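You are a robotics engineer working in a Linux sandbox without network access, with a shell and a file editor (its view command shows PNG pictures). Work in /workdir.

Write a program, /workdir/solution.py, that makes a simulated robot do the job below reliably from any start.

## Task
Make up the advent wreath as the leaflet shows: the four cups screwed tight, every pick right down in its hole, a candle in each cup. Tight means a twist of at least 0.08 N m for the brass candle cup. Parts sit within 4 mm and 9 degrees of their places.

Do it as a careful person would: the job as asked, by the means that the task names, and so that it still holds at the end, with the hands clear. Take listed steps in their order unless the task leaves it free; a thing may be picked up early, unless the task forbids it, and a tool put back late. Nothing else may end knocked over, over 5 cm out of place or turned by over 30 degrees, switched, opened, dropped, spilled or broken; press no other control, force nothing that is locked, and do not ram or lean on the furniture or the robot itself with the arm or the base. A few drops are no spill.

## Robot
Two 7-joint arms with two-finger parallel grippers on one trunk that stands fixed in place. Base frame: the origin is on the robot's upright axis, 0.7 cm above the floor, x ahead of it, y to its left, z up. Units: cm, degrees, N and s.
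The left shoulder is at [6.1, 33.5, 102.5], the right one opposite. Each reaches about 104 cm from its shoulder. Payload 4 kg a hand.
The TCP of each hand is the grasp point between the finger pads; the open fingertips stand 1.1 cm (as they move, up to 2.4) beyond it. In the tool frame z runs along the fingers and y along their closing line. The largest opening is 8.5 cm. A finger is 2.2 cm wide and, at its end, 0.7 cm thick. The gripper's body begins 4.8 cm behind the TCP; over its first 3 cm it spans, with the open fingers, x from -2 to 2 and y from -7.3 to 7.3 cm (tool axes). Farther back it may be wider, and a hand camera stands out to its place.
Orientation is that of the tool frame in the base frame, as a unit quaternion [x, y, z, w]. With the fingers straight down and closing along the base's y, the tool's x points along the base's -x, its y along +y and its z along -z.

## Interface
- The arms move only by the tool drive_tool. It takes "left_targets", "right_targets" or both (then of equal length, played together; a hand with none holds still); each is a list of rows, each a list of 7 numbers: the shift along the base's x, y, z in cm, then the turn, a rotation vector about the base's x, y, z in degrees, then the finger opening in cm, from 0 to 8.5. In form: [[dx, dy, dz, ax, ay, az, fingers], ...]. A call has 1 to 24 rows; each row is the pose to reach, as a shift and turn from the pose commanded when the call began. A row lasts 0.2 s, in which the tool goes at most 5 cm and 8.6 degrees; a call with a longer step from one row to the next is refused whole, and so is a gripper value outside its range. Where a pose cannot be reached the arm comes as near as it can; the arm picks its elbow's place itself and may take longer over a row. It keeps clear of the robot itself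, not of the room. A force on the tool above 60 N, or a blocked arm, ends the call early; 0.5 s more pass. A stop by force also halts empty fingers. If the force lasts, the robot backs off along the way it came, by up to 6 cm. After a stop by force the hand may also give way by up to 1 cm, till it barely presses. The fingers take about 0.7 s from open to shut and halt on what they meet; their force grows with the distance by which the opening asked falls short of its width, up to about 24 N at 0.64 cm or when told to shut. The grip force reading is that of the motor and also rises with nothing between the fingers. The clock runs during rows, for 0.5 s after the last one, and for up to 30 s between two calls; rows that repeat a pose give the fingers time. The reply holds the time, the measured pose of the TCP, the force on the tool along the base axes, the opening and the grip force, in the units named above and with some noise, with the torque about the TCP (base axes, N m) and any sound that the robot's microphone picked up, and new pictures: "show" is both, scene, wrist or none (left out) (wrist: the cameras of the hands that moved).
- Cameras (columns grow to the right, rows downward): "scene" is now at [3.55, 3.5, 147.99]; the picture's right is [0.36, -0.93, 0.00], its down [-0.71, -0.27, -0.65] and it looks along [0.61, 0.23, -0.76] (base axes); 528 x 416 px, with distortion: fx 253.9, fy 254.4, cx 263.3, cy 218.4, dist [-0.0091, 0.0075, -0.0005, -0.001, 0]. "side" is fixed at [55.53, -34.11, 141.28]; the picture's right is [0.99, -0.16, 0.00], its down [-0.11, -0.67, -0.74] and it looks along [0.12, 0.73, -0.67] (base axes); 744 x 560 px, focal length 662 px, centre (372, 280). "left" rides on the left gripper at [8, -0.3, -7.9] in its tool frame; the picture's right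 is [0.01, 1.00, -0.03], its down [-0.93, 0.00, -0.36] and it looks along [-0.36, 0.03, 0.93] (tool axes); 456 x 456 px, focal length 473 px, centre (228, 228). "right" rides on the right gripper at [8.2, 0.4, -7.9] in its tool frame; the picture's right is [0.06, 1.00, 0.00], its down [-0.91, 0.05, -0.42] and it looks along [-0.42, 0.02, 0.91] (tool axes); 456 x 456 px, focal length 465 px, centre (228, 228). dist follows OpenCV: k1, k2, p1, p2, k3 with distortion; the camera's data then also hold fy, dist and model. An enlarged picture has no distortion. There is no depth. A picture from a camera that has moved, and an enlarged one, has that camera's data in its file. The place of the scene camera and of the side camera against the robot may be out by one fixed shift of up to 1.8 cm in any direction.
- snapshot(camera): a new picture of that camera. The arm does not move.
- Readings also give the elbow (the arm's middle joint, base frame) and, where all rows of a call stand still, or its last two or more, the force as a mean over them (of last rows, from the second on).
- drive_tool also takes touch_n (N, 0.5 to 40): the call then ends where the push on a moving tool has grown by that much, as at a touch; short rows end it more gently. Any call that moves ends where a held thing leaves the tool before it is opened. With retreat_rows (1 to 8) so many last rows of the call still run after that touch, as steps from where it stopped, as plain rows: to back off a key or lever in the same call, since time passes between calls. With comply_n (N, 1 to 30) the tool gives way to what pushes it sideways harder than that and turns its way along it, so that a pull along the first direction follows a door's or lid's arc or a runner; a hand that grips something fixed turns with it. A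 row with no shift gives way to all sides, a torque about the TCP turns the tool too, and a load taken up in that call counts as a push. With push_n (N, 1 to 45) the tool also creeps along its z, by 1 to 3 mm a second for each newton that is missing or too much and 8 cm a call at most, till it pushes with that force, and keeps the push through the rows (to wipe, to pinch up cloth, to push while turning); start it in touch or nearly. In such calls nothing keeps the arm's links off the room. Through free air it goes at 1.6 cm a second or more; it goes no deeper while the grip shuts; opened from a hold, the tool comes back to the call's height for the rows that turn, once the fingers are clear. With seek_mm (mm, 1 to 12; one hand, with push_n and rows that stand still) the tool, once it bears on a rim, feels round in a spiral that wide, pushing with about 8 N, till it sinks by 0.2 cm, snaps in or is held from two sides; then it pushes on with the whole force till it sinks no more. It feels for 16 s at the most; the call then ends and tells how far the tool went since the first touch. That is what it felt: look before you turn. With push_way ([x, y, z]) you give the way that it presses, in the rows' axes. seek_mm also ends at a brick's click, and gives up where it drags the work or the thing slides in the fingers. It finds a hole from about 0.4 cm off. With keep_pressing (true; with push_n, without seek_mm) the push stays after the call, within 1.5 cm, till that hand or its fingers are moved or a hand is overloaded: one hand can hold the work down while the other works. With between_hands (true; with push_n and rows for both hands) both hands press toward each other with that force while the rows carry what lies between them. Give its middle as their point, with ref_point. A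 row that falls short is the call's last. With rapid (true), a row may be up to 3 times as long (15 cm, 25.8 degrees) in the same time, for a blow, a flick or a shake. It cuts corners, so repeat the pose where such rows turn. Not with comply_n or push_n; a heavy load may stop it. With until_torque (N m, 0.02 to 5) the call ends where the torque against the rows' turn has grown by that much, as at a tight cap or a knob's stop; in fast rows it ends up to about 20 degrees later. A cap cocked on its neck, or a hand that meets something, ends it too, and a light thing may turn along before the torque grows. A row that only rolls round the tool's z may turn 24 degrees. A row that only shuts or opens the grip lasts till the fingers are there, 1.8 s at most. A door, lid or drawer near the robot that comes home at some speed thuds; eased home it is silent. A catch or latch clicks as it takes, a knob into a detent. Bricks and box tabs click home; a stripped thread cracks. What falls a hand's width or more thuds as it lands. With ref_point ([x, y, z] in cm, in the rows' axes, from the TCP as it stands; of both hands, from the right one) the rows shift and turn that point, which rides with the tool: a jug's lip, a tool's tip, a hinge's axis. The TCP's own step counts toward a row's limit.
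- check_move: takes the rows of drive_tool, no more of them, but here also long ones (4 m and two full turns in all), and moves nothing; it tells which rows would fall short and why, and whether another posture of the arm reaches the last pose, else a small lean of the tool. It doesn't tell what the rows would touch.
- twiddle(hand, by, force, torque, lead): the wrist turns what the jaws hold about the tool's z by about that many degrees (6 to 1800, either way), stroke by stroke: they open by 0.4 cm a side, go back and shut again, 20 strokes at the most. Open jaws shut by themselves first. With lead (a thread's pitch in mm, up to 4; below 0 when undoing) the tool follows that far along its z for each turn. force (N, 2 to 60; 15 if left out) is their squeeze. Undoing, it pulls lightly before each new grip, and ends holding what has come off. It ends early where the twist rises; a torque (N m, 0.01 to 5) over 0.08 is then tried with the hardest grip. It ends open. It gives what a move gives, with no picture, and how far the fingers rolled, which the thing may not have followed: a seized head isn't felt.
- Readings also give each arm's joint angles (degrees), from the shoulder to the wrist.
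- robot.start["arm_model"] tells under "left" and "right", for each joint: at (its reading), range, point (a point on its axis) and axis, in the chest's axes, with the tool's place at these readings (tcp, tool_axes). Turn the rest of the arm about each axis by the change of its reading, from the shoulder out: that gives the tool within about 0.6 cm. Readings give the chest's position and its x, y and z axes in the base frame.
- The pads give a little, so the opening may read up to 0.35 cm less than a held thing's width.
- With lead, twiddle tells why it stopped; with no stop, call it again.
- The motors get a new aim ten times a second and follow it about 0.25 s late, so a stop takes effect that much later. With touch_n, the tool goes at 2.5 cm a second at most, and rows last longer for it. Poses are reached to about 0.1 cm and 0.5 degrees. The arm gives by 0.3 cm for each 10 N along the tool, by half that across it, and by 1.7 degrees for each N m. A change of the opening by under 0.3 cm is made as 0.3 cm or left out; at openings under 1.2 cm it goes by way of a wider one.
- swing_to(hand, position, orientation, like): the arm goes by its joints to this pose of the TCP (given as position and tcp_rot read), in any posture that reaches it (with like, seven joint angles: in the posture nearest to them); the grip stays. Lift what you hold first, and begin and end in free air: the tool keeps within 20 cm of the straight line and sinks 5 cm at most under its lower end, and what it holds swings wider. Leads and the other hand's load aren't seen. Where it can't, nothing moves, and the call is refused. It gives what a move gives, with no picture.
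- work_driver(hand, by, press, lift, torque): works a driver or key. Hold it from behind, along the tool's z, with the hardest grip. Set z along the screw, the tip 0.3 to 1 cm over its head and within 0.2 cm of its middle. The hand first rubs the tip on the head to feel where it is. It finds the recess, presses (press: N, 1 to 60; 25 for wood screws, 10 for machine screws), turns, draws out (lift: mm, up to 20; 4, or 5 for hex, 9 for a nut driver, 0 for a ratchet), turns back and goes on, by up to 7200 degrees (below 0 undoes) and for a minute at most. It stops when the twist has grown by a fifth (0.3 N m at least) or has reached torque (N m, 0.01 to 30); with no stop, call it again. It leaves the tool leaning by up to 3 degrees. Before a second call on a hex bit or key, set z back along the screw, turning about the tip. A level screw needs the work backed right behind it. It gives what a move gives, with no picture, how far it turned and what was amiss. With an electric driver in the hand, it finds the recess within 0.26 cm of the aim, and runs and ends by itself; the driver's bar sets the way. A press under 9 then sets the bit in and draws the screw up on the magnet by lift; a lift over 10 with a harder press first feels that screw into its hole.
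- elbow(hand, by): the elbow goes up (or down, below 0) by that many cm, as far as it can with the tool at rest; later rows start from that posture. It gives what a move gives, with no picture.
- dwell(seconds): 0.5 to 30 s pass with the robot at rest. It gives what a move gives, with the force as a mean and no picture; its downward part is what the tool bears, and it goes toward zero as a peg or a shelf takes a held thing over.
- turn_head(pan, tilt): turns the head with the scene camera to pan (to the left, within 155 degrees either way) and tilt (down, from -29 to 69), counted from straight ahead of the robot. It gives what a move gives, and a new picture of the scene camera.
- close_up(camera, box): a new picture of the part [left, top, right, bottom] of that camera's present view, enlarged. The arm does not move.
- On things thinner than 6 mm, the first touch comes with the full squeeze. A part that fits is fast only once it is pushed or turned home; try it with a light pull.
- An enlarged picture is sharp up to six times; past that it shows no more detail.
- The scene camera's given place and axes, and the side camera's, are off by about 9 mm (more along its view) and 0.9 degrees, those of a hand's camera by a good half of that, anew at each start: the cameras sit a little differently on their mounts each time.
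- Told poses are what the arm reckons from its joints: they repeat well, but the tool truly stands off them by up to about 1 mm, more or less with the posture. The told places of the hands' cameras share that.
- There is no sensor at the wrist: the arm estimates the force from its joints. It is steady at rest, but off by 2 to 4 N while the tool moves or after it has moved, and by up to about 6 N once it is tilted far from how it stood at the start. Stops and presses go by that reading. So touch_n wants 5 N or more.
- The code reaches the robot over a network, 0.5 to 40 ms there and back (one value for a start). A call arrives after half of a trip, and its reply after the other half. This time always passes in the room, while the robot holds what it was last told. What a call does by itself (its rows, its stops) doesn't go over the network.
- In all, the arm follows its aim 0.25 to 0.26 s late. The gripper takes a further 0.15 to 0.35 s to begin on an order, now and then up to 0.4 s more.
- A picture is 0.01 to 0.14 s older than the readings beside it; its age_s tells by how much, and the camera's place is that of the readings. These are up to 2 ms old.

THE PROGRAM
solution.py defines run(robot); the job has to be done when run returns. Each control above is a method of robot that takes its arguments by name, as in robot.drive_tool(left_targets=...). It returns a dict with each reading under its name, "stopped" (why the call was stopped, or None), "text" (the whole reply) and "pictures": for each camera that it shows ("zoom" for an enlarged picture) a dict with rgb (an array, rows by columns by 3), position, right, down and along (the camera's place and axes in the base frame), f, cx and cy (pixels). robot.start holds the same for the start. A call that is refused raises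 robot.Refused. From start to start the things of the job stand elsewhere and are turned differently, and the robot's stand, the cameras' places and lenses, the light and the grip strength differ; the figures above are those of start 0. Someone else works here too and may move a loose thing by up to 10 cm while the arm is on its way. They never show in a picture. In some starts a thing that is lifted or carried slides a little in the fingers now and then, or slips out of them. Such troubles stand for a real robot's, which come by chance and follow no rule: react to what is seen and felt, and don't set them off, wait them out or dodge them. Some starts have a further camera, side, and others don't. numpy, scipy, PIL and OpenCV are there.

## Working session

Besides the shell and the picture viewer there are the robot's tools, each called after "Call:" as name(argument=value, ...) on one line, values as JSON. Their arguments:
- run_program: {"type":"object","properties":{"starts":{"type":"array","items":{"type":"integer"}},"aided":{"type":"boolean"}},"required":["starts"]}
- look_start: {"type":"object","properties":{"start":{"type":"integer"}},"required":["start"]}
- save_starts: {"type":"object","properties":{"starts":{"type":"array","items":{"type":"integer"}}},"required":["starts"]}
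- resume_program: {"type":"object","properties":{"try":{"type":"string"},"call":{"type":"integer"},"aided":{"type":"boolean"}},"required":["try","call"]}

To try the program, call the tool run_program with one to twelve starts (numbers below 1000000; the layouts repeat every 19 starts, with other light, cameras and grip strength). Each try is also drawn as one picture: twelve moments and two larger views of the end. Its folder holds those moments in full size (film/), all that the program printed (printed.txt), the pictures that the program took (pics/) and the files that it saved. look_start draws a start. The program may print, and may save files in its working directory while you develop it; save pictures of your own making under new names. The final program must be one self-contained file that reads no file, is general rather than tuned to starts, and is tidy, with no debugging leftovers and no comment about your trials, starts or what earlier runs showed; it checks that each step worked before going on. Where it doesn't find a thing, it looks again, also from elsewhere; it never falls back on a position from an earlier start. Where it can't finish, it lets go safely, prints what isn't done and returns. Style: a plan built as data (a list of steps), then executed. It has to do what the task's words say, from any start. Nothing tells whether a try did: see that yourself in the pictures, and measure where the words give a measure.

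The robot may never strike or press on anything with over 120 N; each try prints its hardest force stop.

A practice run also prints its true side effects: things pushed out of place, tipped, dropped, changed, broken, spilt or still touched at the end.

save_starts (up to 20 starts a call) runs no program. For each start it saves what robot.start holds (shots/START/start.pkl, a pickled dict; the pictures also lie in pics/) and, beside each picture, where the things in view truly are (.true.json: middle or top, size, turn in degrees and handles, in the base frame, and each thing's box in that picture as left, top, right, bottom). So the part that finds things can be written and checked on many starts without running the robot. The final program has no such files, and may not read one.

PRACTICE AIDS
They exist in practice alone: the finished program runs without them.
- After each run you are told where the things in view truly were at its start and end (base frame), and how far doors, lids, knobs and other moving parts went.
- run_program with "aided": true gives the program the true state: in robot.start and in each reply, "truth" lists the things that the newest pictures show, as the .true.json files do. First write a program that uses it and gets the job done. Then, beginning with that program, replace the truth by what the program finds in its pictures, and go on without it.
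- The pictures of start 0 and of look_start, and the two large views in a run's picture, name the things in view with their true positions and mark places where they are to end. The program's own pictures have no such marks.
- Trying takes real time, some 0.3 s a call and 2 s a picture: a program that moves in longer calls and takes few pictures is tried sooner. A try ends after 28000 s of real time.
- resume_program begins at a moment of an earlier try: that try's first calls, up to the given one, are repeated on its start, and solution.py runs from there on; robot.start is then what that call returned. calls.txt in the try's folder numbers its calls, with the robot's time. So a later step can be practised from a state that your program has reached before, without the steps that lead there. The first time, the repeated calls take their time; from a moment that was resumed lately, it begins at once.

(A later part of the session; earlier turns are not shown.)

Call:
run_program(starts=[87,100,101,102,103,104,105,106,107,108,109,110], aided=true)

```text
start 87: the program ran to its end; ended at 1981 s after 969 calls; force stops 0; side effects: none; picture: runs/025_start87/film.png
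truly, at the start (base frame, cm): large birch slice middle [75.9, 14.9, 76.6], turned -88.0 degrees; tall red candle middle [53.2, 42.9, 79.9], turned -133.0 degrees; tall red candle middle [60.4, 42.6, 79.9], turned 56.0 degrees; tall red candle middle [67.7, 42.2, 79.9], turned -90.0 degrees; tall red candle middle [74.9, 41.9, 79.9], turned 98.0 degrees; silver ball pick middle [54.1, 30.9, 77.0], turned 29.0 degrees; boxwood pick middle [64.0, -7.8, 77.0], turned -38.0 degrees; frosted cone pick middle [61.3, 31.4, 77.3], turned -155.0 degrees; boxwood pick middle [71.8, -5.7, 77.0], turned -152.0 degrees; silver ball pick middle [68.6, 31.9, 77.0], turned 85.0 degrees; boxwood pick middle [79.6, -3.5, 77.0], turned -14.0 degrees; frosted cone pick middle [75.8, 32.4, 77.3], turned 141.0 degrees; boxwood pick middle [87.4, -1.4, 77.0], turned -108.0 degrees; brass candle cup middle [54.2, 23.1, 75.2], turned -165.0 degrees; brass candle cup middle [56.8, 14.9, 75.2], turned -84.0 degrees; brass candle cup middle [56.7, 8.1, 75.2], turned 97.0 degrees
truly, at the end (base frame, cm): large birch slice middle [76.0, 15.1, 76.6], turned -91.0 degrees; tall red candle middle [81.5, 9.5, 85.7], turned -161.0 degrees; tall red candle middle [81.6, 20.6, 85.7], turned 38.0 degrees; tall red candle middle [70.3, 9.5, 85.7], turned -116.0 degrees; tall red candle middle [70.5, 20.7, 85.7], turned 81.0 degrees; silver ball pick middle [75.9, 11.9, 79.5], turned 29.0 degrees; boxwood pick middle [84.7, 15.0, 79.5], turned -37.0 degrees; frosted cone pick middle [79.2, 15.0, 79.8], turned -167.0 degrees; boxwood pick middle [76.1, 23.8, 79.5], turned -80.0 degrees; silver ball pick middle [76.0, 18.3, 79.5], turned -25.0 degrees; boxwood pick middle [75.9, 6.4, 79.5], turned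 -32.0 degrees; frosted cone pick middle [72.8, 15.1, 79.8], turned 127.0 degrees; boxwood pick middle [67.3, 15.2, 79.5], turned -108.0 degrees; brass candle cup middle [81.6, 20.6, 80.4], turned -66.0 degrees; brass candle cup middle [81.5, 9.4, 80.4], turned -1.0 degrees; brass candle cup middle [70.5, 20.7, 80.4], turned -168.0 degrees
52 cup slipped out of the fingers
65 cup has been moved
535 ball has slid in the fingers
620 ball at 90 degrees may not be right down
725 ball at 90 degrees may not be right down
767 boxwood at 0 degrees may not be right down
969 The wreath is made up.
real 1684 cpu 112

start 100: the program ran to its end; ended at 1469 s after 743 calls; force stops 0; side effects: none; picture: runs/025_start100/film.png
truly, at the start (base frame, cm): large birch slice middle [69.1, -6.7, 76.5], turned -95.0 degrees; tall red candle middle [57.0, 17.5, 79.7], turned 83.0 degrees; tall red candle middle [63.4, 20.2, 79.7], turned -34.0 degrees; tall red candle middle [69.7, 22.9, 79.7], turned -122.0 degrees; tall red candle middle [76.1, 25.6, 79.7], turned -105.0 degrees; silver ball pick middle [58.7, 11.2, 77.0], turned -61.0 degrees; boxwood pick middle [57.2, -28.4, 77.0], turned 75.0 degrees; frosted cone pick middle [65.5, 12.5, 77.3], turned -47.0 degrees; boxwood pick middle [64.7, -26.7, 77.0], turned 20.0 degrees; silver ball pick middle [74.5, 9.5, 76.4], turned -139.0 degrees; boxwood pick middle [72.2, -25.0, 77.0], turned 53.0 degrees; frosted cone pick middle [79.0, 15.2, 77.3], turned -50.0 degrees; boxwood pick middle [79.7, -23.3, 77.0], turned 121.0 degrees; brass candle cup middle [51.5, 3.7, 75.3], turned -81.0 degrees; brass candle cup middle [54.8, -6.3, 75.3], turned -94.0 degrees; brass candle cup middle [52.7, -16.4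, 75.3], turned 158.0 degrees
truly, at the end (base frame, cm): large birch slice middle [69.3, -6.5, 76.5], turned -100.0 degrees; tall red candle middle [73.6, -12.7, 85.2], turned 55.0 degrees; tall red candle middle [75.4, -2.2, 85.2], turned -51.0 degrees; tall red candle middle [63.2, -10.8, 85.2], turned -149.0 degrees; tall red candle middle [65.0, -0.3, 85.2], turned -123.0 degrees; silver ball pick middle [68.8, -9.5, 79.4], turned -123.0 degrees; boxwood pick middle [77.5, -8.0, 79.4], turned 94.0 degrees; frosted cone pick middle [72.3, -7.0, 79.7], turned -72.0 degrees; boxwood pick middle [70.7, 1.7, 79.4], turned 55.0 degrees; silver ball pick middle [69.9, -3.5, 79.4], turned -130.0 degrees; boxwood pick middle [67.9, -14.7, 79.4], turned 126.0 degrees; frosted cone pick middle [66.3, -6.0, 79.7], turned -76.0 degrees; boxwood pick middle [61.2, -5.1, 79.4], turned 103.0 degrees; brass candle cup middle [73.6, -12.7, 80.2], turned -145.0 degrees; brass candle cup middle [63.2, -10.8, 80.2], turned -137.0 degrees; brass candle cup middle [75.5, -2.2, 80.2], turned 134.0 degrees
743 The wreath is made up.
real 1285 cpu 78

start 101: the program ran to its end; ended at 1405 s after 715 calls; force stops 0; side effects: none; picture: runs/025_start101/film.png
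truly, at the start (base frame, cm): large birch slice middle [64.3, 2.2, 76.9], turned -24.0 degrees; tall red candle middle [30.9, 12.2, 80.1], turned -75.0 degrees; tall red candle middle [35.5, 17.4, 80.1], turned 42.0 degrees; tall red candle middle [40.0, 22.5, 80.1], turned 146.0 degrees; tall red candle middle [44.6, 27.7, 80.1], turned -4.0 degrees; silver ball pick middle [37.3, 4.9, 76.8], turned 149.0 degrees; boxwood pick middle [69.1, -21.4, 77.4], turned -108.0 degrees; frosted cone pick middle [43.5, 10.7, 77.6], turned 34.0 degrees; boxwood pick middle [73.6, -15.2, 77.4], turned -4.0 degrees; silver ball pick middle [46.4, 17.0, 77.4], turned 98.0 degrees; boxwood pick middle [78.0, -9.0, 77.4], turned 96.0 degrees; frosted cone pick middle [49.2, 23.2, 77.6], turned -73.0 degrees; boxwood pick middle [82.5, -2.7, 77.4], turned -44.0 degrees; brass candle cup middle [43.4, -2.9, 75.6], turned -151.0 degrees; brass candle cup middle [49.1, 4.7, 75.6], turned -77.0 degrees; brass candle cup middle [52.6, -9.7, 75.6], turned -12.0 degrees
truly, at the end (base frame, cm): large birch slice middle [64.4, 2.2, 76.9], turned -25.0 degrees; tall red candle middle [71.4, 4.8, 85.6], turned -112.0 degrees; tall red candle middle [61.8, 9.3, 85.6], turned 43.0 degrees; tall red candle middle [67.0, -4.8, 85.6], turned 128.0 degrees; tall red candle middle [57.3, -0.3, 85.6], turned -31.0 degrees; silver ball pick middle [67.1, 0.9, 79.7], turned 167.0 degrees; boxwood pick middle [67.9, 9.7, 79.7], turned -90.0 degrees; frosted cone pick middle [65.7, 5.0, 80.0], turned 42.0 degrees; boxwood pick middle [56.9, 5.8, 79.7], turned -40.0 degrees; silver ball pick middle [61.6, 3.5, 79.7], turned 99.0 degrees; boxwood pick middle [71.9, -1.3, 79.7], turned 94.0 degrees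; frosted cone pick middle [63.1, -0.5, 80.0], turned -103.0 degrees; boxwood pick middle [60.9, -5.3, 79.7], turned -14.0 degrees; brass candle cup middle [71.4, 4.8, 80.6], turned -152.0 degrees; brass candle cup middle [61.8, 9.3, 80.6], turned -85.0 degrees; brass candle cup middle [66.9, -4.8, 80.6], turned -24.0 degrees
472 ball is no longer where it was
715 The wreath is made up.
real 1310 cpu 80

start 102: the program ran to its end; ended at 1760 s after 860 calls; force stops 0; side effects: none; picture: runs/025_start102/film.png
truly, at the start (base frame, cm): large birch slice middle [72.3, 2.3, 75.8], turned 24.0 degrees; tall red candle middle [56.1, 29.8, 78.8], turned -123.0 degrees; tall red candle middle [62.5, 29.0, 78.8], turned -73.0 degrees; tall red candle middle [68.9, 28.1, 78.8], turned -19.0 degrees; tall red candle middle [75.3, 27.3, 78.8], turned 169.0 degrees; silver ball pick middle [55.7, 20.9, 76.2], turned 74.0 degrees; boxwood pick middle [59.4, -21.7, 76.2], turned -46.0 degrees; frosted cone pick middle [62.1, 19.8, 76.5], turned -167.0 degrees; boxwood pick middle [66.7, -21.6, 76.2], turned 174.0 degrees; silver ball pick middle [68.5, 18.7, 76.2], turned 168.0 degrees; boxwood pick middle [73.9, -21.5, 76.2], turned 151.0 degrees; frosted cone pick middle [74.9, 17.6, 76.5], turned -14.0 degrees; boxwood pick middle [81.1, -21.3, 76.2], turned 72.0 degrees; brass candle cup middle [55.3, 9.4, 74.6], turned -87.0 degrees; brass candle cup middle [57.8, 1.2, 74.6], turned -114.0 degrees; brass candle cup middle [55.8, -3.8, 74.6], turned -82.0 degrees
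truly, at the end (base frame, cm): large birch slice middle [72.3, 2.4, 75.8], turned 18.0 degrees; tall red candle middle [78.6, -0.8, 84.0], turned -151.0 degrees; tall red candle middle [75.5, 8.7, 84.0], turned -84.0 degrees; tall red candle middle [69.1, -3.9, 84.0], turned -37.0 degrees; tall red candle middle [66.1, 5.6, 84.0], turned 151.0 degrees; silver ball pick middle [73.3, -0.3, 78.5], turned 20.0 degrees; boxwood pick middle [79.8, 4.8, 78.5], turned -27.0 degrees; frosted cone pick middle [75.1, 3.3, 78.7], turned 158.0 degrees; boxwood pick middle [69.9, 9.8, 78.5], turned -132.0 degrees; silver ball pick middle [71.4, 5.1, 78.5], turned -167.0 degrees; boxwood pick middle [74.8, -5.0, 78.5], turned 115.0 degrees; frosted cone pick middle [69.6, 1.5, 78.7], turned -43.0 degrees; boxwood pick middle [65.0, 0.0, 78.5], turned 84.0 degrees; brass candle cup middle [75.5, 8.7, 79.3], turned 87.0 degrees; brass candle cup middle [66.1, 5.5, 79.3], turned 62.0 degrees; brass candle cup middle [78.6, -0.8, 79.3], turned 77.0 degrees
517 cone at 0 degrees does not go in
633 ball at 90 degrees may not be right down
860 The wreath is made up.
real 1509 cpu 91

start 103: the program ran to its end; ended at 1518 s after 782 calls; force stops 0; side effects: none; picture: runs/025_start103/film.png
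truly, at the start (base frame, cm): large birch slice middle [65.8, 0.8, 76.9], turned -40.0 degrees; tall red candle middle [31.8, 4.2, 80.2], turned -96.0 degrees; tall red candle middle [36.0, 10.1, 80.2], turned 169.0 degrees; tall red candle middle [40.1, 16.0, 80.2], turned 155.0 degrees; tall red candle middle [44.3, 21.8, 80.2], turned -10.0 degrees; silver ball pick middle [42.4, 1.2, 77.4], turned 178.0 degrees; boxwood pick middle [70.3, -23.9, 77.4], turned 141.0 degrees; frosted cone pick middle [46.3, 7.3, 77.7], turned -150.0 degrees; boxwood pick middle [75.4, -17.7, 77.4], turned 71.0 degrees; silver ball pick middle [50.2, 13.3, 77.4], turned -169.0 degrees; boxwood pick middle [80.4, -11.4, 77.4], turned 163.0 degrees; frosted cone pick middle [54.1, 19.4, 77.7], turned 177.0 degrees; boxwood pick middle [85.5, -5.2, 77.4], turned -65.0 degrees; brass candle cup middle [42.3, -5.3, 75.6], turned 45.0 degrees; brass candle cup middle [50.3, -10.9, 75.6], turned -124.0 degrees; brass candle cup middle [57.9, -14.6, 75.6], turned 155.0 degrees
truly, at the end (base frame, cm): large birch slice middle [65.8, 0.8, 76.9], turned -41.0 degrees; tall red candle middle [73.6, 1.4, 86.0], turned -123.0 degrees; tall red candle middle [65.2, 8.6, 86.0], turned -167.0 degrees; tall red candle middle [66.5, -7.0, 86.0], turned 148.0 degrees; tall red candle middle [58.0, 0.2, 86.0], turned -29.0 degrees; silver ball pick middle [68.2, -1.3, 79.9], turned 178.0 degrees; boxwood pick middle [71.4, 7.4, 79.9], turned 151.0 degrees; frosted cone pick middle [67.9, 3.2, 80.2], turned -134.0 degrees; boxwood pick middle [59.3, 6.4, 79.9], turned 44.0 degrees; silver ball pick middle [63.4, 2.9, 79.9], turned 173.0 degrees; boxwood pick middle [72.4, -4.8, 79.9], turned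 153.0 degrees; frosted cone pick middle [63.7, -1.6, 80.2], turned 108.0 degrees; boxwood pick middle [60.2, -5.7, 79.9], turned -56.0 degrees; brass candle cup middle [73.6, 1.4, 80.8], turned -121.0 degrees; brass candle cup middle [65.2, 8.6, 80.8], turned 57.0 degrees; brass candle cup middle [66.4, -7.0, 80.8], turned -43.0 degrees
463 cone slipped out of the fingers
513 cone at 180 degrees may not be right down
782 The wreath is made up.
real 1323 cpu 83

start 104: the program ran to its end; ended at 1825 s after 859 calls; force stops 0; side effects: none; picture: runs/025_start104/film.png
truly, at the start (base frame, cm): large birch slice middle [72.8, 23.9, 77.8], turned -87.0 degrees; tall red candle middle [53.7, 45.0, 81.1], turned 89.0 degrees; tall red candle middle [60.1, 48.3, 81.1], turned -100.0 degrees; tall red candle middle [66.5, 51.7, 81.1], turned 79.0 degrees; tall red candle middle [73.0, 55.0, 81.1], turned 31.0 degrees; silver ball pick middle [56.7, 36.5, 78.3], turned -130.0 degrees; boxwood pick middle [63.8, 3.0, 78.3], turned -147.0 degrees; frosted cone pick middle [63.2, 39.7, 78.6], turned 8.0 degrees; boxwood pick middle [71.6, 5.0, 78.3], turned -145.0 degrees; silver ball pick middle [69.7, 42.9, 78.3], turned 64.0 degrees; boxwood pick middle [79.4, 7.1, 78.3], turned -88.0 degrees; frosted cone pick middle [76.2, 46.1, 78.6], turned 139.0 degrees; boxwood pick middle [87.2, 9.1, 78.3], turned 110.0 degrees; brass candle cup middle [53.1, 31.1, 76.5], turned -54.0 degrees; brass candle cup middle [53.1, 23.2, 76.5], turned 57.0 degrees; brass candle cup middle [57.2, 16.6, 76.5], turned 60.0 degrees
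truly, at the end (base frame, cm): large birch slice middle [72.8, 24.0, 77.8], turned -87.0 degrees; tall red candle middle [53.7, 45.0, 81.1], turned 89.0 degrees; tall red candle middle [60.1, 48.3, 81.1], turned -100.0 degrees; tall red candle middle [66.5, 51.7, 81.1], turned 79.0 degrees; tall red candle middle [73.0, 55.0, 81.1], turned 31.0 degrees; silver ball pick middle [56.7, 36.5, 78.3], turned -130.0 degrees; boxwood pick middle [63.8, 3.0, 78.3], turned -147.0 degrees; frosted cone pick middle [76.0, 24.2, 81.1], turned -1.0 degrees; boxwood pick middle [71.6, 5.0, 78.3], turned -145.0 degrees; silver ball pick middle [69.7, 42.9, 78.3], turned 64.0 degrees; boxwood pick middle [79.4, 7.1, 78.3], turned -88.0 degrees; frosted cone pick middle [82.0, 41.3, 76.4], turned 13.0 degrees; boxwood pick middle [87.2, 9.1, 78.3], turned 110.0 degrees; brass candle cup middle [67.6, 18.1, 81.7], turned -50.0 degrees; brass candle cup middle [78.7, 18.7, 81.7], turned 95.0 degrees; brass candle cup middle [78.1, 29.8, 81.7], turned 99.0 degrees
48 cup has been moved
383 cup slipped out of the fingers
508 cup at 135 degrees does not go in
522 place: there is no way to grip the cup
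546 cup is no longer where it was
769 cone at 180 degrees does not go in
783 cone is no longer where it was
792 place: there is no way to grip the cone
801 place: there is no way to grip the cone
811 place: there is no way to grip the cone
820 place: there is no way to grip the cone
829 place: there is no way to grip the cone
839 place: there is no way to grip the cone
848 place: there is no way to grip the cone
857 place: there is no way to grip the cone
859 Not done: place the cone at 180 degrees
real 1696 cpu 225

start 105: the program ran to its end; ended at 1422 s after 727 calls; force stops 0; side effects: none; picture: runs/025_start105/film.png
truly, at the start (base frame, cm): large birch slice middle [68.9, 15.4, 76.9], turned -71.0 degrees; tall red candle middle [55.5, 37.6, 79.9], turned 17.0 degrees; tall red candle middle [62.0, 39.0, 79.9], turned -87.0 degrees; tall red candle middle [68.5, 40.4, 79.9], turned -155.0 degrees; tall red candle middle [75.1, 41.8, 79.9], turned 154.0 degrees; silver ball pick middle [51.5, 29.2, 77.3], turned -144.0 degrees; boxwood pick middle [58.6, -11.0, 77.3], turned 6.0 degrees; frosted cone pick middle [58.1, 30.4, 77.6], turned 180.0 degrees; boxwood pick middle [65.7, -8.8, 77.3], turned -174.0 degrees; silver ball pick middle [64.7, 31.6, 77.3], turned 126.0 degrees; boxwood pick middle [72.8, -6.5, 77.3], turned 107.0 degrees; frosted cone pick middle [71.2, 32.8, 77.6], turned 123.0 degrees; boxwood pick middle [79.9, -4.2, 77.3], turned -105.0 degrees; brass candle cup middle [51.0, 21.8, 75.6], turned -76.0 degrees; brass candle cup middle [50.5, 13.0, 75.6], turned -82.0 degrees; brass candle cup middle [51.5, 7.3, 75.6], turned -73.0 degrees
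truly, at the end (base frame, cm): large birch slice middle [68.9, 15.4, 76.9], turned -73.0 degrees; tall red candle middle [75.3, 12.0, 85.3], turned -10.0 degrees; tall red candle middle [72.4, 21.8, 85.3], turned -106.0 degrees; tall red candle middle [65.4, 9.0, 85.3], turned 178.0 degrees; tall red candle middle [62.5, 18.8, 85.3], turned 136.0 degrees; silver ball pick middle [69.7, 12.5, 79.6], turned 144.0 degrees; boxwood pick middle [76.5, 17.7, 79.6], turned 20.0 degrees; frosted cone pick middle [71.7, 16.3, 79.9], turned -169.0 degrees; boxwood pick middle [66.6, 23.0, 79.6], turned 149.0 degrees; silver ball pick middle [68.0, 18.2, 79.6], turned 54.0 degrees; boxwood pick middle [71.2, 7.7, 79.6], turned 108.0 degrees; frosted cone pick middle [66.0, 14.6, 79.9], turned 87.0 degrees; boxwood pick middle [61.2, 13.1, 79.6], turned -114.0 degrees; brass candle cup middle [65.4, 9.0, 80.4], turned 129.0 degrees; brass candle cup middle [72.3, 21.8, 80.4], turned 139.0 degrees; brass candle cup middle [75.2, 12.0, 80.4], turned 142.0 degrees
454 ball is no longer where it was
533 boxwood at 0 degrees may not be right down
727 The wreath is made up.
real 1233 cpu 90

start 106: the program ran to its end; ended at 1510 s after 735 calls; force stops 0; side effects: none; picture: runs/025_start106/film.png
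truly, at the start (base frame, cm): large birch slice middle [75.9, 14.9, 76.6], turned -88.0 degrees; tall red candle middle [53.2, 42.9, 79.9], turned -133.0 degrees; tall red candle middle [60.4, 42.6, 79.9], turned 56.0 degrees; tall red candle middle [67.7, 42.2, 79.9], turned -90.0 degrees; tall red candle middle [74.9, 41.9, 79.9], turned 98.0 degrees; silver ball pick middle [54.1, 30.9, 77.0], turned 29.0 degrees; boxwood pick middle [64.0, -7.8, 77.0], turned -38.0 degrees; frosted cone pick middle [61.3, 31.4, 77.3], turned -155.0 degrees; boxwood pick middle [71.8, -5.7, 77.0], turned -152.0 degrees; silver ball pick middle [68.6, 31.9, 77.0], turned 85.0 degrees; boxwood pick middle [79.6, -3.5, 77.0], turned -14.0 degrees; frosted cone pick middle [75.8, 32.4, 77.3], turned 141.0 degrees; boxwood pick middle [87.4, -1.4, 77.0], turned -108.0 degrees; brass candle cup middle [54.2, 23.1, 75.2], turned -165.0 degrees; brass candle cup middle [56.8, 14.9, 75.2], turned -84.0 degrees; brass candle cup middle [56.7, 8.1, 75.2], turned 97.0 degrees
truly, at the end (base frame, cm): large birch slice middle [75.9, 15.0, 76.6], turned -88.0 degrees; tall red candle middle [81.7, 9.7, 85.7], turned -160.0 degrees; tall red candle middle [81.2, 20.8, 85.7], turned 37.0 degrees; tall red candle middle [70.5, 9.2, 85.7], turned -127.0 degrees; tall red candle middle [70.1, 20.3, 85.7], turned 81.0 degrees; silver ball pick middle [76.0, 11.8, 79.5], turned 29.0 degrees; boxwood pick middle [84.6, 15.3, 79.5], turned -36.0 degrees; frosted cone pick middle [79.1, 15.2, 79.8], turned -173.0 degrees; boxwood pick middle [75.5, 23.7, 79.5], turned -70.0 degrees; silver ball pick middle [75.7, 18.2, 79.5], turned 85.0 degrees; boxwood pick middle [76.3, 6.3, 79.5], turned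 -32.0 degrees; frosted cone pick middle [72.7, 14.9, 79.8], turned 123.0 degrees; boxwood pick middle [67.1, 14.6, 79.5], turned -97.0 degrees; brass candle cup middle [70.5, 9.2, 80.4], turned -80.0 degrees; brass candle cup middle [81.2, 20.8, 80.4], turned 13.0 degrees; brass candle cup middle [81.7, 9.7, 80.4], turned -164.0 degrees
735 The wreath is made up.
real 1322 cpu 79

start 107: the program ran to its end; ended at 1631 s after 817 calls; force stops 0; side effects: none; picture: runs/025_start107/film.png
truly, at the start (base frame, cm): large birch slice middle [70.1, -0.8, 76.6], turned -83.0 degrees; tall red candle middle [58.9, 24.5, 80.1], turned -90.0 degrees; tall red candle middle [66.5, 24.9, 80.1], turned -103.0 degrees; tall red candle middle [74.0, 25.2, 80.1], turned -165.0 degrees; tall red candle middle [81.6, 25.6, 80.1], turned 153.0 degrees; silver ball pick middle [54.4, 17.3, 77.1], turned -53.0 degrees; boxwood pick middle [55.8, -22.9, 77.1], turned -116.0 degrees; frosted cone pick middle [62.0, 17.0, 77.4], turned 153.0 degrees; boxwood pick middle [63.8, -20.1, 77.1], turned -91.0 degrees; silver ball pick middle [69.5, 16.8, 77.1], turned 133.0 degrees; boxwood pick middle [71.7, -17.4, 77.1], turned -50.0 degrees; frosted cone pick middle [77.1, 16.6, 77.4], turned 83.0 degrees; boxwood pick middle [79.7, -14.6, 77.1], turned 131.0 degrees; brass candle cup middle [53.1, 6.2, 75.2], turned 46.0 degrees; brass candle cup middle [51.6, -1.9, 75.2], turned 61.0 degrees; brass candle cup middle [54.8, -7.3, 75.2], turned -87.0 degrees
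truly, at the end (base frame, cm): large birch slice middle [70.0, -0.8, 76.6], turned -84.0 degrees; tall red candle middle [76.5, -5.9, 86.1], turned -118.0 degrees; tall red candle middle [75.2, 5.7, 86.1], turned -116.0 degrees; tall red candle middle [64.9, -7.1, 86.1], turned 168.0 degrees; tall red candle middle [63.6, 4.3, 86.1], turned 126.0 degrees; silver ball pick middle [70.4, -4.1, 79.7], turned -89.0 degrees; boxwood pick middle [79.1, 0.2, 79.7], turned -99.0 degrees; frosted cone pick middle [73.3, -0.4, 80.0], turned 150.0 degrees; boxwood pick middle [69.0, 8.3, 79.7], turned -55.0 degrees; silver ball pick middle [69.7, 2.5, 79.7], turned 151.0 degrees; boxwood pick middle [71.0, -9.8, 79.7], turned -50.0 degrees; frosted cone pick middle [66.7, -1.1, 80.0], turned 81.0 degrees; boxwood pick middle [61.0, -1.8, 79.7], turned 159.0 degrees; brass candle cup middle [75.1, 5.6, 80.6], turned -66.0 degrees; brass candle cup middle [76.4, -5.9, 80.6], turned -65.0 degrees; brass candle cup middle [64.9, -7.2, 80.6], turned 156.0 degrees
817 The wreath is made up.
real 1421 cpu 79

start 108: the program ran to its end; ended at 1489 s after 775 calls; force stops 0; side effects: none; picture: runs/025_start108/film.png
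truly, at the start (base frame, cm): large birch slice middle [67.1, -11.0, 77.0], turned -98.0 degrees; tall red candle middle [59.6, 19.2, 80.0], turned -137.0 degrees; tall red candle middle [66.2, 18.6, 80.0], turned -133.0 degrees; tall red candle middle [72.7, 18.0, 80.0], turned -82.0 degrees; tall red candle middle [79.3, 17.3, 80.0], turned -177.0 degrees; silver ball pick middle [60.3, 8.8, 77.4], turned 24.0 degrees; boxwood pick middle [50.6, -29.8, 77.4], turned -90.0 degrees; frosted cone pick middle [66.8, 8.1, 77.7], turned -5.0 degrees; boxwood pick middle [57.9, -30.8, 77.4], turned -161.0 degrees; silver ball pick middle [73.4, 7.3, 77.4], turned -123.0 degrees; boxwood pick middle [65.2, -31.7, 77.4], turned -52.0 degrees; frosted cone pick middle [79.9, 6.6, 77.7], turned -114.0 degrees; boxwood pick middle [72.4, -32.7, 77.4], turned 130.0 degrees; brass candle cup middle [53.5, 7.2, 75.7], turned -146.0 degrees; brass candle cup middle [53.1, -0.2, 75.7], turned -109.0 degrees; brass candle cup middle [53.2, -8.0, 75.7], turned 65.0 degrees
truly, at the end (base frame, cm): large birch slice middle [66.9, -10.5, 77.0], turned -107.0 degrees; tall red candle middle [70.3, -16.8, 85.2], turned -172.0 degrees; tall red candle middle [73.2, -7.1, 85.2], turned -152.0 degrees; tall red candle middle [60.6, -13.8, 85.2], turned -110.0 degrees; tall red candle middle [63.6, -4.1, 85.2], turned 165.0 degrees; silver ball pick middle [66.0, -13.3, 79.6], turned -31.0 degrees; boxwood pick middle [74.4, -12.8, 79.6], turned -71.0 degrees; frosted cone pick middle [69.6, -11.3, 79.9], turned 2.0 degrees; boxwood pick middle [69.2, -2.9, 79.6], turned -125.0 degrees; silver ball pick middle [67.8, -7.7, 79.6], turned -78.0 degrees; boxwood pick middle [64.6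, -18.0, 79.6], turned 19.0 degrees; frosted cone pick middle [64.0, -9.6, 79.9], turned -150.0 degrees; boxwood pick middle [59.3, -8.1, 79.6], turned 113.0 degrees; brass candle cup middle [73.2, -7.1, 80.5], turned -100.0 degrees; brass candle cup middle [70.2, -16.8, 80.5], turned -72.0 degrees; brass candle cup middle [60.6, -13.8, 80.5], turned 130.0 degrees
49 cup has been moved
494 ball is no longer where it was
775 The wreath is made up.
real 1299 cpu 85

start 109: the program ran to its end; ended at 1431 s after 740 calls; force stops 0; side effects: none; picture: runs/025_start109/film.png
truly, at the start (base frame, cm): large birch slice middle [67.7, -5.2, 76.0], turned -100.0 degrees; tall red candle middle [56.0, 20.9, 79.1], turned -141.0 degrees; tall red candle middle [62.4, 23.3, 79.1], turned -30.0 degrees; tall red candle middle [68.8, 25.6, 79.1], turned 60.0 degrees; tall red candle middle [75.1, 28.0, 79.1], turned -92.0 degrees; silver ball pick middle [60.7, 8.9, 76.4], turned 169.0 degrees; boxwood pick middle [55.8, -23.8, 76.4], turned 128.0 degrees; frosted cone pick middle [67.3, 10.5, 76.7], turned -164.0 degrees; boxwood pick middle [63.3, -24.3, 76.4], turned -75.0 degrees; silver ball pick middle [73.9, 12.2, 76.4], turned -70.0 degrees; boxwood pick middle [70.8, -24.7, 76.4], turned 159.0 degrees; frosted cone pick middle [80.5, 13.8, 76.7], turned -67.0 degrees; boxwood pick middle [78.4, -25.2, 76.4], turned 155.0 degrees; brass candle cup middle [52.1, 9.0, 74.7], turned -108.0 degrees; brass candle cup middle [52.1, 1.6, 74.7], turned -67.0 degrees; brass candle cup middle [53.1, -4.9, 74.7], turned -158.0 degrees
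truly, at the end (base frame, cm): large birch slice middle [67.7, -5.2, 76.0], turned -101.0 degrees; tall red candle middle [71.8, -11.4, 84.5], turned -168.0 degrees; tall red candle middle [73.8, -1.1, 84.5], turned -48.0 degrees; tall red candle middle [61.6, -9.3, 84.5], turned 33.0 degrees; tall red candle middle [63.5, 0.9, 84.5], turned -119.0 degrees; silver ball pick middle [67.1, -8.2, 78.7], turned 124.0 degrees; boxwood pick middle [75.7, -6.8, 78.7], turned 146.0 degrees; frosted cone pick middle [70.6, -5.8, 79.0], turned -175.0 degrees; boxwood pick middle [69.2, 2.7, 78.7], turned -39.0 degrees; silver ball pick middle [68.3, -2.2, 78.7], turned -61.0 degrees; boxwood pick middle [66.1, -13.2, 78.7], turned -129.0 degrees; frosted cone pick middle [64.7, -4.6, 79.0], turned -104.0 degrees; boxwood pick middle [59.7, -3.6, 78.7], turned 136.0 degrees; brass candle cup middle [73.8, -1.1, 79.6], turned -129.0 degrees; brass candle cup middle [71.8, -11.3, 79.6], turned -90.0 degrees; brass candle cup middle [63.6, 0.9, 79.6], turned -153.0 degrees
740 The wreath is made up.
real 1243 cpu 75

start 110: the program ran to its end; ended at 1773 s after 922 calls; force stops 0; side effects: none; picture: runs/025_start110/film.png
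truly, at the start (base frame, cm): large birch slice middle [70.0, -8.1, 77.5], turned -103.0 degrees; tall red candle middle [60.3, 19.5, 80.8], turned -153.0 degrees; tall red candle middle [67.4, 21.4, 80.8], turned -178.0 degrees; tall red candle middle [74.5, 23.3, 80.8], turned -109.0 degrees; tall red candle middle [81.6, 25.3, 80.8], turned -26.0 degrees; silver ball pick middle [57.4, 11.0, 77.9], turned 96.0 degrees; boxwood pick middle [51.9, -22.5, 77.9], turned 32.0 degrees; frosted cone pick middle [64.7, 11.0, 78.2], turned 112.0 degrees; boxwood pick middle [60.0, -24.0, 77.9], turned 138.0 degrees; silver ball pick middle [72.1, 10.9, 77.9], turned -170.0 degrees; boxwood pick middle [68.0, -25.5, 77.9], turned 78.0 degrees; frosted cone pick middle [79.4, 10.8, 78.2], turned -150.0 degrees; boxwood pick middle [76.1, -27.0, 77.9], turned -169.0 degrees; brass candle cup middle [54.2, 5.7, 76.1], turned -105.0 degrees; brass candle cup middle [51.8, -0.8, 76.1], turned -107.0 degrees; brass candle cup middle [51.6, -6.7, 76.1], turned -101.0 degrees
truly, at the end (base frame, cm): large birch slice middle [69.9, -8.1, 77.5], turned -103.0 degrees; tall red candle middle [74.1, -14.8, 86.7], turned -179.0 degrees; tall red candle middle [76.7, -3.8, 86.7], turned 164.0 degrees; tall red candle middle [63.2, -12.3, 86.7], turned -136.0 degrees; tall red candle middle [65.8, -1.3, 86.7], turned -54.0 degrees; silver ball pick middle [69.2, -11.3, 80.5], turned 42.0 degrees; boxwood pick middle [78.5, -10.1, 80.5], turned 24.0 degrees; frosted cone pick middle [73.1, -8.8, 80.8], turned 83.0 degrees; boxwood pick middle [71.9, 0.5, 80.5], turned 156.0 degrees; silver ball pick middle [70.6, -4.9, 80.5], turned -161.0 degrees; boxwood pick middle [68.0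, -16.6, 80.5], turned 123.0 degrees; frosted cone pick middle [66.8, -7.3, 80.8], turned -158.0 degrees; boxwood pick middle [61.3, -6.1, 80.5], turned -161.0 degrees; brass candle cup middle [65.7, -1.3, 81.4], turned -29.0 degrees; brass candle cup middle [74.2, -14.9, 81.4], turned 118.0 degrees; brass candle cup middle [76.7, -3.9, 81.4], turned 137.0 degrees
334 cup slipped out of the fingers
652 boxwood has slid in the fingers
729 boxwood at 0 degrees may not be right down
922 The wreath is made up.
real 1519 cpu 85
```

```bash
cd /workdir && cut -c1-230 runs/025_start104/notes.txt | sed -n '28,120p'
```

```text
  97  192.4 plan_strokes ( (left right) cup[78.67 18.7  80.25]) -> S(left [78.21 18.18 84.23]l25@48c48 sweep 120 turned 0)  calls 0 cpu 0.2
 185  383.7 run_down (S(left [78.21 18.18 84.23]l25@48c48 sweep 120 turned 1078)) -> None 0.13 calls 84 cpu 0.3
 189  389.0 relocate (  [72.81 23.94 79.89] 15) -> True slice [72.78 23.93 79.89] 3.1 1.034 calls 0 cpu 0.2
 189  389.0 tighten ( the cup at -45 degrees) -> None  calls 94 cpu 1.1
 193  394.9 inspect ( cup[57.27 16.62 75.01]) -> cup[57.13 16.65 74.6 ]  calls 4 cpu 1.7
 200  405.9 slippage (  cup[57.19 16.6  78.13]) -> 0.00  calls 0 cpu 0.0
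 200  405.9 take ( cup[57.13 16.65 74.6 ] T(0.7 left [56.86 16.72 78.49]l10@-15c-15 [77.75 29.82 83.77]l10@-6c-6)) -> None left w 1.00 calls 7 cpu 0.1
 202  408.3 slippage (  cup[75.8  30.26 81.93]) -> 0.00  calls 0 cpu 0.0
 202  408.3 relocate (  [78.03 29.79 79.89] 2) -> True slice [72.78 23.87 79.89] 3.1 1.034 calls 0 cpu 0.2
 204  410.0 slippage (  cup[77.97 29.63 82.72]) -> 0.00  calls 0 cpu 0.0
 210  424.9 insert ( the cup at 45 degrees ) -> True off [0.   0.04 0.21] f [-0.5  0.4  0.4] calls 8 cpu 0.1
 214  430.1 relocate (  [72.78 23.87 79.89] 15) -> True slice [72.8  23.91 79.89] 3.1 1.034 calls 0 cpu 0.2
 214  430.1 place ( the cup at 45 degrees) -> None  calls 25 cpu 3.2
 216  431.8 relocate (  [72.8  23.91 79.89] 15) -> True slice [72.8  23.91 79.89] 3.0 1.034 calls 0 cpu 0.2
 216  431.8 plan_strokes ( (left right) cup[78.05 29.76 80.25]) -> S(left [77.82 29.4  84.19]l15@57c57 sweep 120 turned 0)  calls 0 cpu 0.2
 292  589.0 run_down (S(left [77.82 29.4  84.19]l15@57c57 sweep 120 turned 1088)) -> None 0.27 calls 72 cpu 0.2
 296  595.0 relocate (  [72.8  23.91 79.89] 15) -> True slice [72.81 23.91 79.89] 3.2 1.034 calls 0 cpu 0.2
 296  595.0 tighten ( the cup at 45 degrees) -> None  calls 82 cpu 1.1
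 300  600.6 inspect ( cup[53.06 31.   75.01]) -> cup[53.02 31.19 74.63]  calls 4 cpu 1.6
 307  611.0 slippage (  cup[53.   31.1  78.14]) -> 0.00  calls 0 cpu 0.0
 307  611.0 take ( cup[53.02 31.19 74.63] T(0.1 left [53.02 31.19 78.37]l0@12c12 [67.57 18.05 83.62]l0@-15c-15)) -> None left w 1.00 calls 7 cpu 0.1
 309  613.1 slippage (  cup[65.78 20.54 82.16]) -> 0.00  calls 0 cpu 0.0
 309  613.1 relocate (  [67.57 18.05 79.89] 2) -> True slice [72.8  24.   79.89] 3.1 1.034 calls 0 cpu 0.4
 311  615.0 slippage (  cup[67.51 18.17 82.63]) -> 0.00  calls 0 cpu 0.0
 317  629.4 insert ( the cup at -135 degrees ) -> True off [-0.    0.    0.23] f [-1.6  2.4 -0.6] calls 8 cpu 0.1
 321  634.7 relocate (  [72.8  24.   79.89] 15) -> True slice [72.81 23.98 79.89] 3.1 1.034 calls 0 cpu 0.2
 321  634.7 place ( the cup at -135 degrees) -> None  calls 25 cpu 2.8
 323  636.3 relocate (  [72.81 23.98 79.89] 15) -> True slice [72.83 23.95 79.89] 3.1 1.034 calls 0 cpu 0.2
 323  636.3 plan_strokes ( (left right) cup[67.58 18.1  80.25]) -> S(left [67.58 18.1  83.98]l0@116c116 sweep 260 turned 0)  calls 0 cpu 0.2
 367  747.6 run_down (S(left [67.58 18.1  83.98]l0@116c116 sweep 260 turned 1064)) -> None 0.36 calls 39 cpu 0.1
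 371  755.1 relocate (  [72.83 23.95 79.89] 15) -> True slice [72.81 23.94 79.89] 3.1 1.034 calls 0 cpu 0.2
 371  755.1 tighten ( the cup at -135 degrees) -> None  calls 50 cpu 1.0
 375  760.3 inspect ( cup[61.35 11.1  75.01]) -> cup[61.33 11.05 74.54]  calls 4 cpu 1.6
 382  771.1 slippage (  cup[61.36 10.99 78.05]) -> 0.00  calls 0 cpu 0.0
 382  771.1 take ( cup[61.33 11.05 74.54] T(0.0 left [61.33 11.05 78.27]l0@-15c-15 [66.95 29.19 83.62]l0@-6c-6)) -> None left w 1.03 calls 7 cpu 0.1
 383  774.0 place ( the cup at 135 degrees) FAILED
 383  774.0 PRINT place: the cup slipped out of the fingers
 388  783.6 relocate (  [72.81 23.94 79.89] 15) -> True slice [72.81 23.92 79.89] 3.1 1.034 calls 0 cpu 0.2
 390  786.2 recover () -> None  calls 7 cpu 1.4
 394  791.0 inspect ( cup[66.64 27.72 79.89]) -> cup[66.89 28.55 80.45]<33@-97  calls 4 cpu 1.3
 401  801.8 slippage (  cup[66.94 28.76 84.09]<33@-97) -> 0.00  calls 0 cpu 0.0
 401  801.8 take ( cup[66.89 28.55 80.45]<33@-97 T(1.4 left [66.5  26.52 83.67]l32@74c-24 [66.82 29.19 83.71]l5@-6c-6)) -> None left w 0.98 calls 7 cpu 0.1
 403  804.4 slippage (  cup[66.71 28.12 81.29]) -> 0.00  calls 0 cpu 0.0
 403  804.4 relocate (  [66.96 29.18 79.89] 2) -> True slice [72.81 23.97 79.89] 3.1 1.034 calls 0 cpu 0.3
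 405  806.2 slippage (  cup[66.93 29.21 82.65]) -> 0.00  calls 0 cpu 0.0
 508 1025.0 insert ( the cup at 135 degrees ) FAILED
 508 1025.0 place ( the cup at 135 degrees) FAILED
 508 1025.0 PRINT place: the cup at 135 degrees does not go in
 513 1036.3 put_down ( [66.57 26.44 84.32]l32@73c-24 [63.19  9.55 79.04]l32@73c-24 [56.67 24.03 79.04]l32@73c-24 [59.34 13.5  79.04]l32@73c-24 [57.08 18.53 79.04]l32@73c-24) -> None  calls 4 cpu 0.0
 516 1043.1 relocate (  [72.81 23.97 79.89] 15) -> True slice [72.83 23.96 79.89] 3.1 1.034 calls 0 cpu 0.2
 518 1045.5 recover () -> None  calls 10 cpu 1.1
 522 1050.4 inspect ( cup[68.76 29.56 79.89]) -> cup[68.74 29.56 79.92]  calls 4 cpu 1.5
 522 1050.4 plan_regrip ( (left right) cup[68.74 29.56 79.92] cup[66.98 29.22 79.89]) -> None  calls 0 cpu 58.1
 522 1050.4 plan_rescue ( (left right) cup[68.74 29.56 79.92]) -> None  calls 0 cpu 0.0
 522 1050.4 place ( the cup at 135 degrees) FAILED
 522 1050.4 PRINT place: there is no way to grip the cup
 525 1086.4 relocate (  [72.83 23.96 79.89] 15) -> True slice [72.81 23.93 79.89] 3.1 1.034 calls 0 cpu 0.3
 527 1088.8 recover () -> None  calls 5 cpu 1.2
 531 1093.7 inspect ( cup[68.74 29.56 79.92]) -> cup[68.84 29.44 82.69]<175@128  calls 4 cpu 1.5
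 531 1093.7 plan_regrip ( (left right) cup[68.84 29.44 82.69]<175@128 cup[66.96 29.18 79.89]) -> None  calls 0 cpu 52.6
 531 1093.7 plan_rescue ( (left right) cup[68.84 29.44 82.69]<175@128) -> T(38.1 left [68.77 29.5  81.78]l0@30c30 [59.67 14.96 77.23]l0@0c0)  calls 0 cpu 1.5
 538 1134.0 slippage (  cup[68.88 29.52 86.22]<175@130) -> 0.00  calls 0 cpu 0.0
 538 1134.0 take ( cup[68.84 29.44 82.69]<175@128 T(38.1 left [68.77 29.5  81.78]l0@30c30 [59.67 14.96 77.23]l0@0c0)) -> None left w 1.47 calls 7 cpu 0.1
 542 1144.1 put_down ( [59.84 14.96 77.71]l0@0c0) -> None  calls 4 cpu 0.0
 546 1150.0 inspect ( cup[67.05 28.81 80.74]<33@-97) FAILED
 546 1150.0 place ( the cup at 135 degrees) FAILED
 546 1150.0 PRINT place: the cup is no longer where it was
 549 1157.8 relocate (  [72.81 23.93 79.89] 15) -> True slice [72.81 23.94 79.89] 3.1 1.034 calls 0 cpu 0.2
 551 1160.2 recover () -> None  calls 5 cpu 1.1
 555 1165.9 inspect ( cup[59.79 14.83 77.72]<175@101) -> cup[59.84 14.81 75.02]  calls 4 cpu 1.7
 562 1176.4 slippage (  cup[59.85 14.91 78.54]) -> 0.00  calls 0 cpu 0.0
 562 1176.4 take ( cup[59.84 14.81 75.02] T(0.0 left [59.84 14.81 78.76]l0@-15c-15 [66.96 29.2  83.62]l0@-6c-6)) -> None left w 1.03 calls 7 cpu 0.1
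 564 1178.5 slippage (  cup[66.91 29.74 82.14]) -> 0.00  calls 0 cpu 0.0
 564 1178.5 relocate (  [66.96 29.2  79.89] 2) -> True slice [72.79 23.96 79.89] 3.1 1.034 calls 0 cpu 0.4
 566 1180.3 slippage (  cup[66.93 29.24 82.68]) -> 0.00  calls 0 cpu 0.0
 573 1197.2 insert ( the cup at 135 degrees ) -> True off [ 0.04 -0.03  0.62] f [0.3 1.3 1. ] calls 9 cpu 0.1
 577 1202.4 relocate (  [72.79 23.96 79.89] 15) -> True slice [72.79 23.93 79.89] 3.2 1.034 calls 0 cpu 0.2
 577 1202.4 place ( the cup at 135 degrees) -> None  calls 26 cpu 3.2
 579 1204.1 relocate (  [72.79 23.93 79.89] 15) -> True slice [72.79 23.92 79.89] 3.3 1.034 calls 0 cpu 0.3
 579 1204.1 plan_strokes ( (left right) cup[66.92 29.16 80.25]) -> S(left [66.92 29.16 83.98]l0@126c126 sweep 260 turned 0)  calls 0 cpu 0.2
 622 1310.4 run_down (S(left [66.92 29.16 83.98]l0@126c126 sweep 260 turned 1065)) -> None 0.27 calls 38 cpu 0.1
 626 1318.3 relocate (  [72.79 23.92 79.89] 15) -> True slice [72.77 23.94 79.89] 3.3 1.034 calls 0 cpu 0.2
 626 1318.3 tighten ( the cup at 135 degrees) -> None  calls 49 cpu 1.2
 630 1323.7 inspect ( cone[63.06 39.48 75.01]) -> cone[63.11 39.66 75.29]  calls 4 cpu 1.2
 637 1333.8 slippage (  cone[63.15 39.48 78.8 ]) -> 0.00  calls 0 cpu 0.0
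 637 1333.8 take ( cone[63.11 39.66 75.29] T(0.4 left [62.88 39.65 80.52]l10@3c3 [75.74 24.15 83.05]l10@-6c-6)) -> None left w 1.07 calls 7 cpu 0.1
 639 1336.1 slippage (  cone[71.78 24.54 82.05]) -> 0.00  calls 0 cpu 0.0
 639 1336.1 relocate (  [75.97 24.13 79.89] 2) -> True slice [72.75 23.98 79.89] 3.3 1.034 calls 0 cpu 0.3
 641 1337.9 slippage (  cone[76.03 24.12 81.89]) -> 0.00  calls 0 cpu 0.0
 647 1355.6 insert ( the cone at 0 degrees ) -> True off [-0.02 -0.02 -0.06] f [-0.1  0.8  1.1] calls 8 cpu 0.2
 651 1360.8 relocate (  [72.75 23.98 79.89] 15) -> True slice [72.77 23.95 79.89] 3.3 1.034 calls 0 cpu 0.3
 651 1360.8 place ( the cone at 0 degrees) -> None  calls 25 cpu 2.7
 655 1366.9 inspect ( cone[76.18 46.41 75.01]) -> cone[76.13 46.04 75.45]  calls 4 cpu 1.2
```

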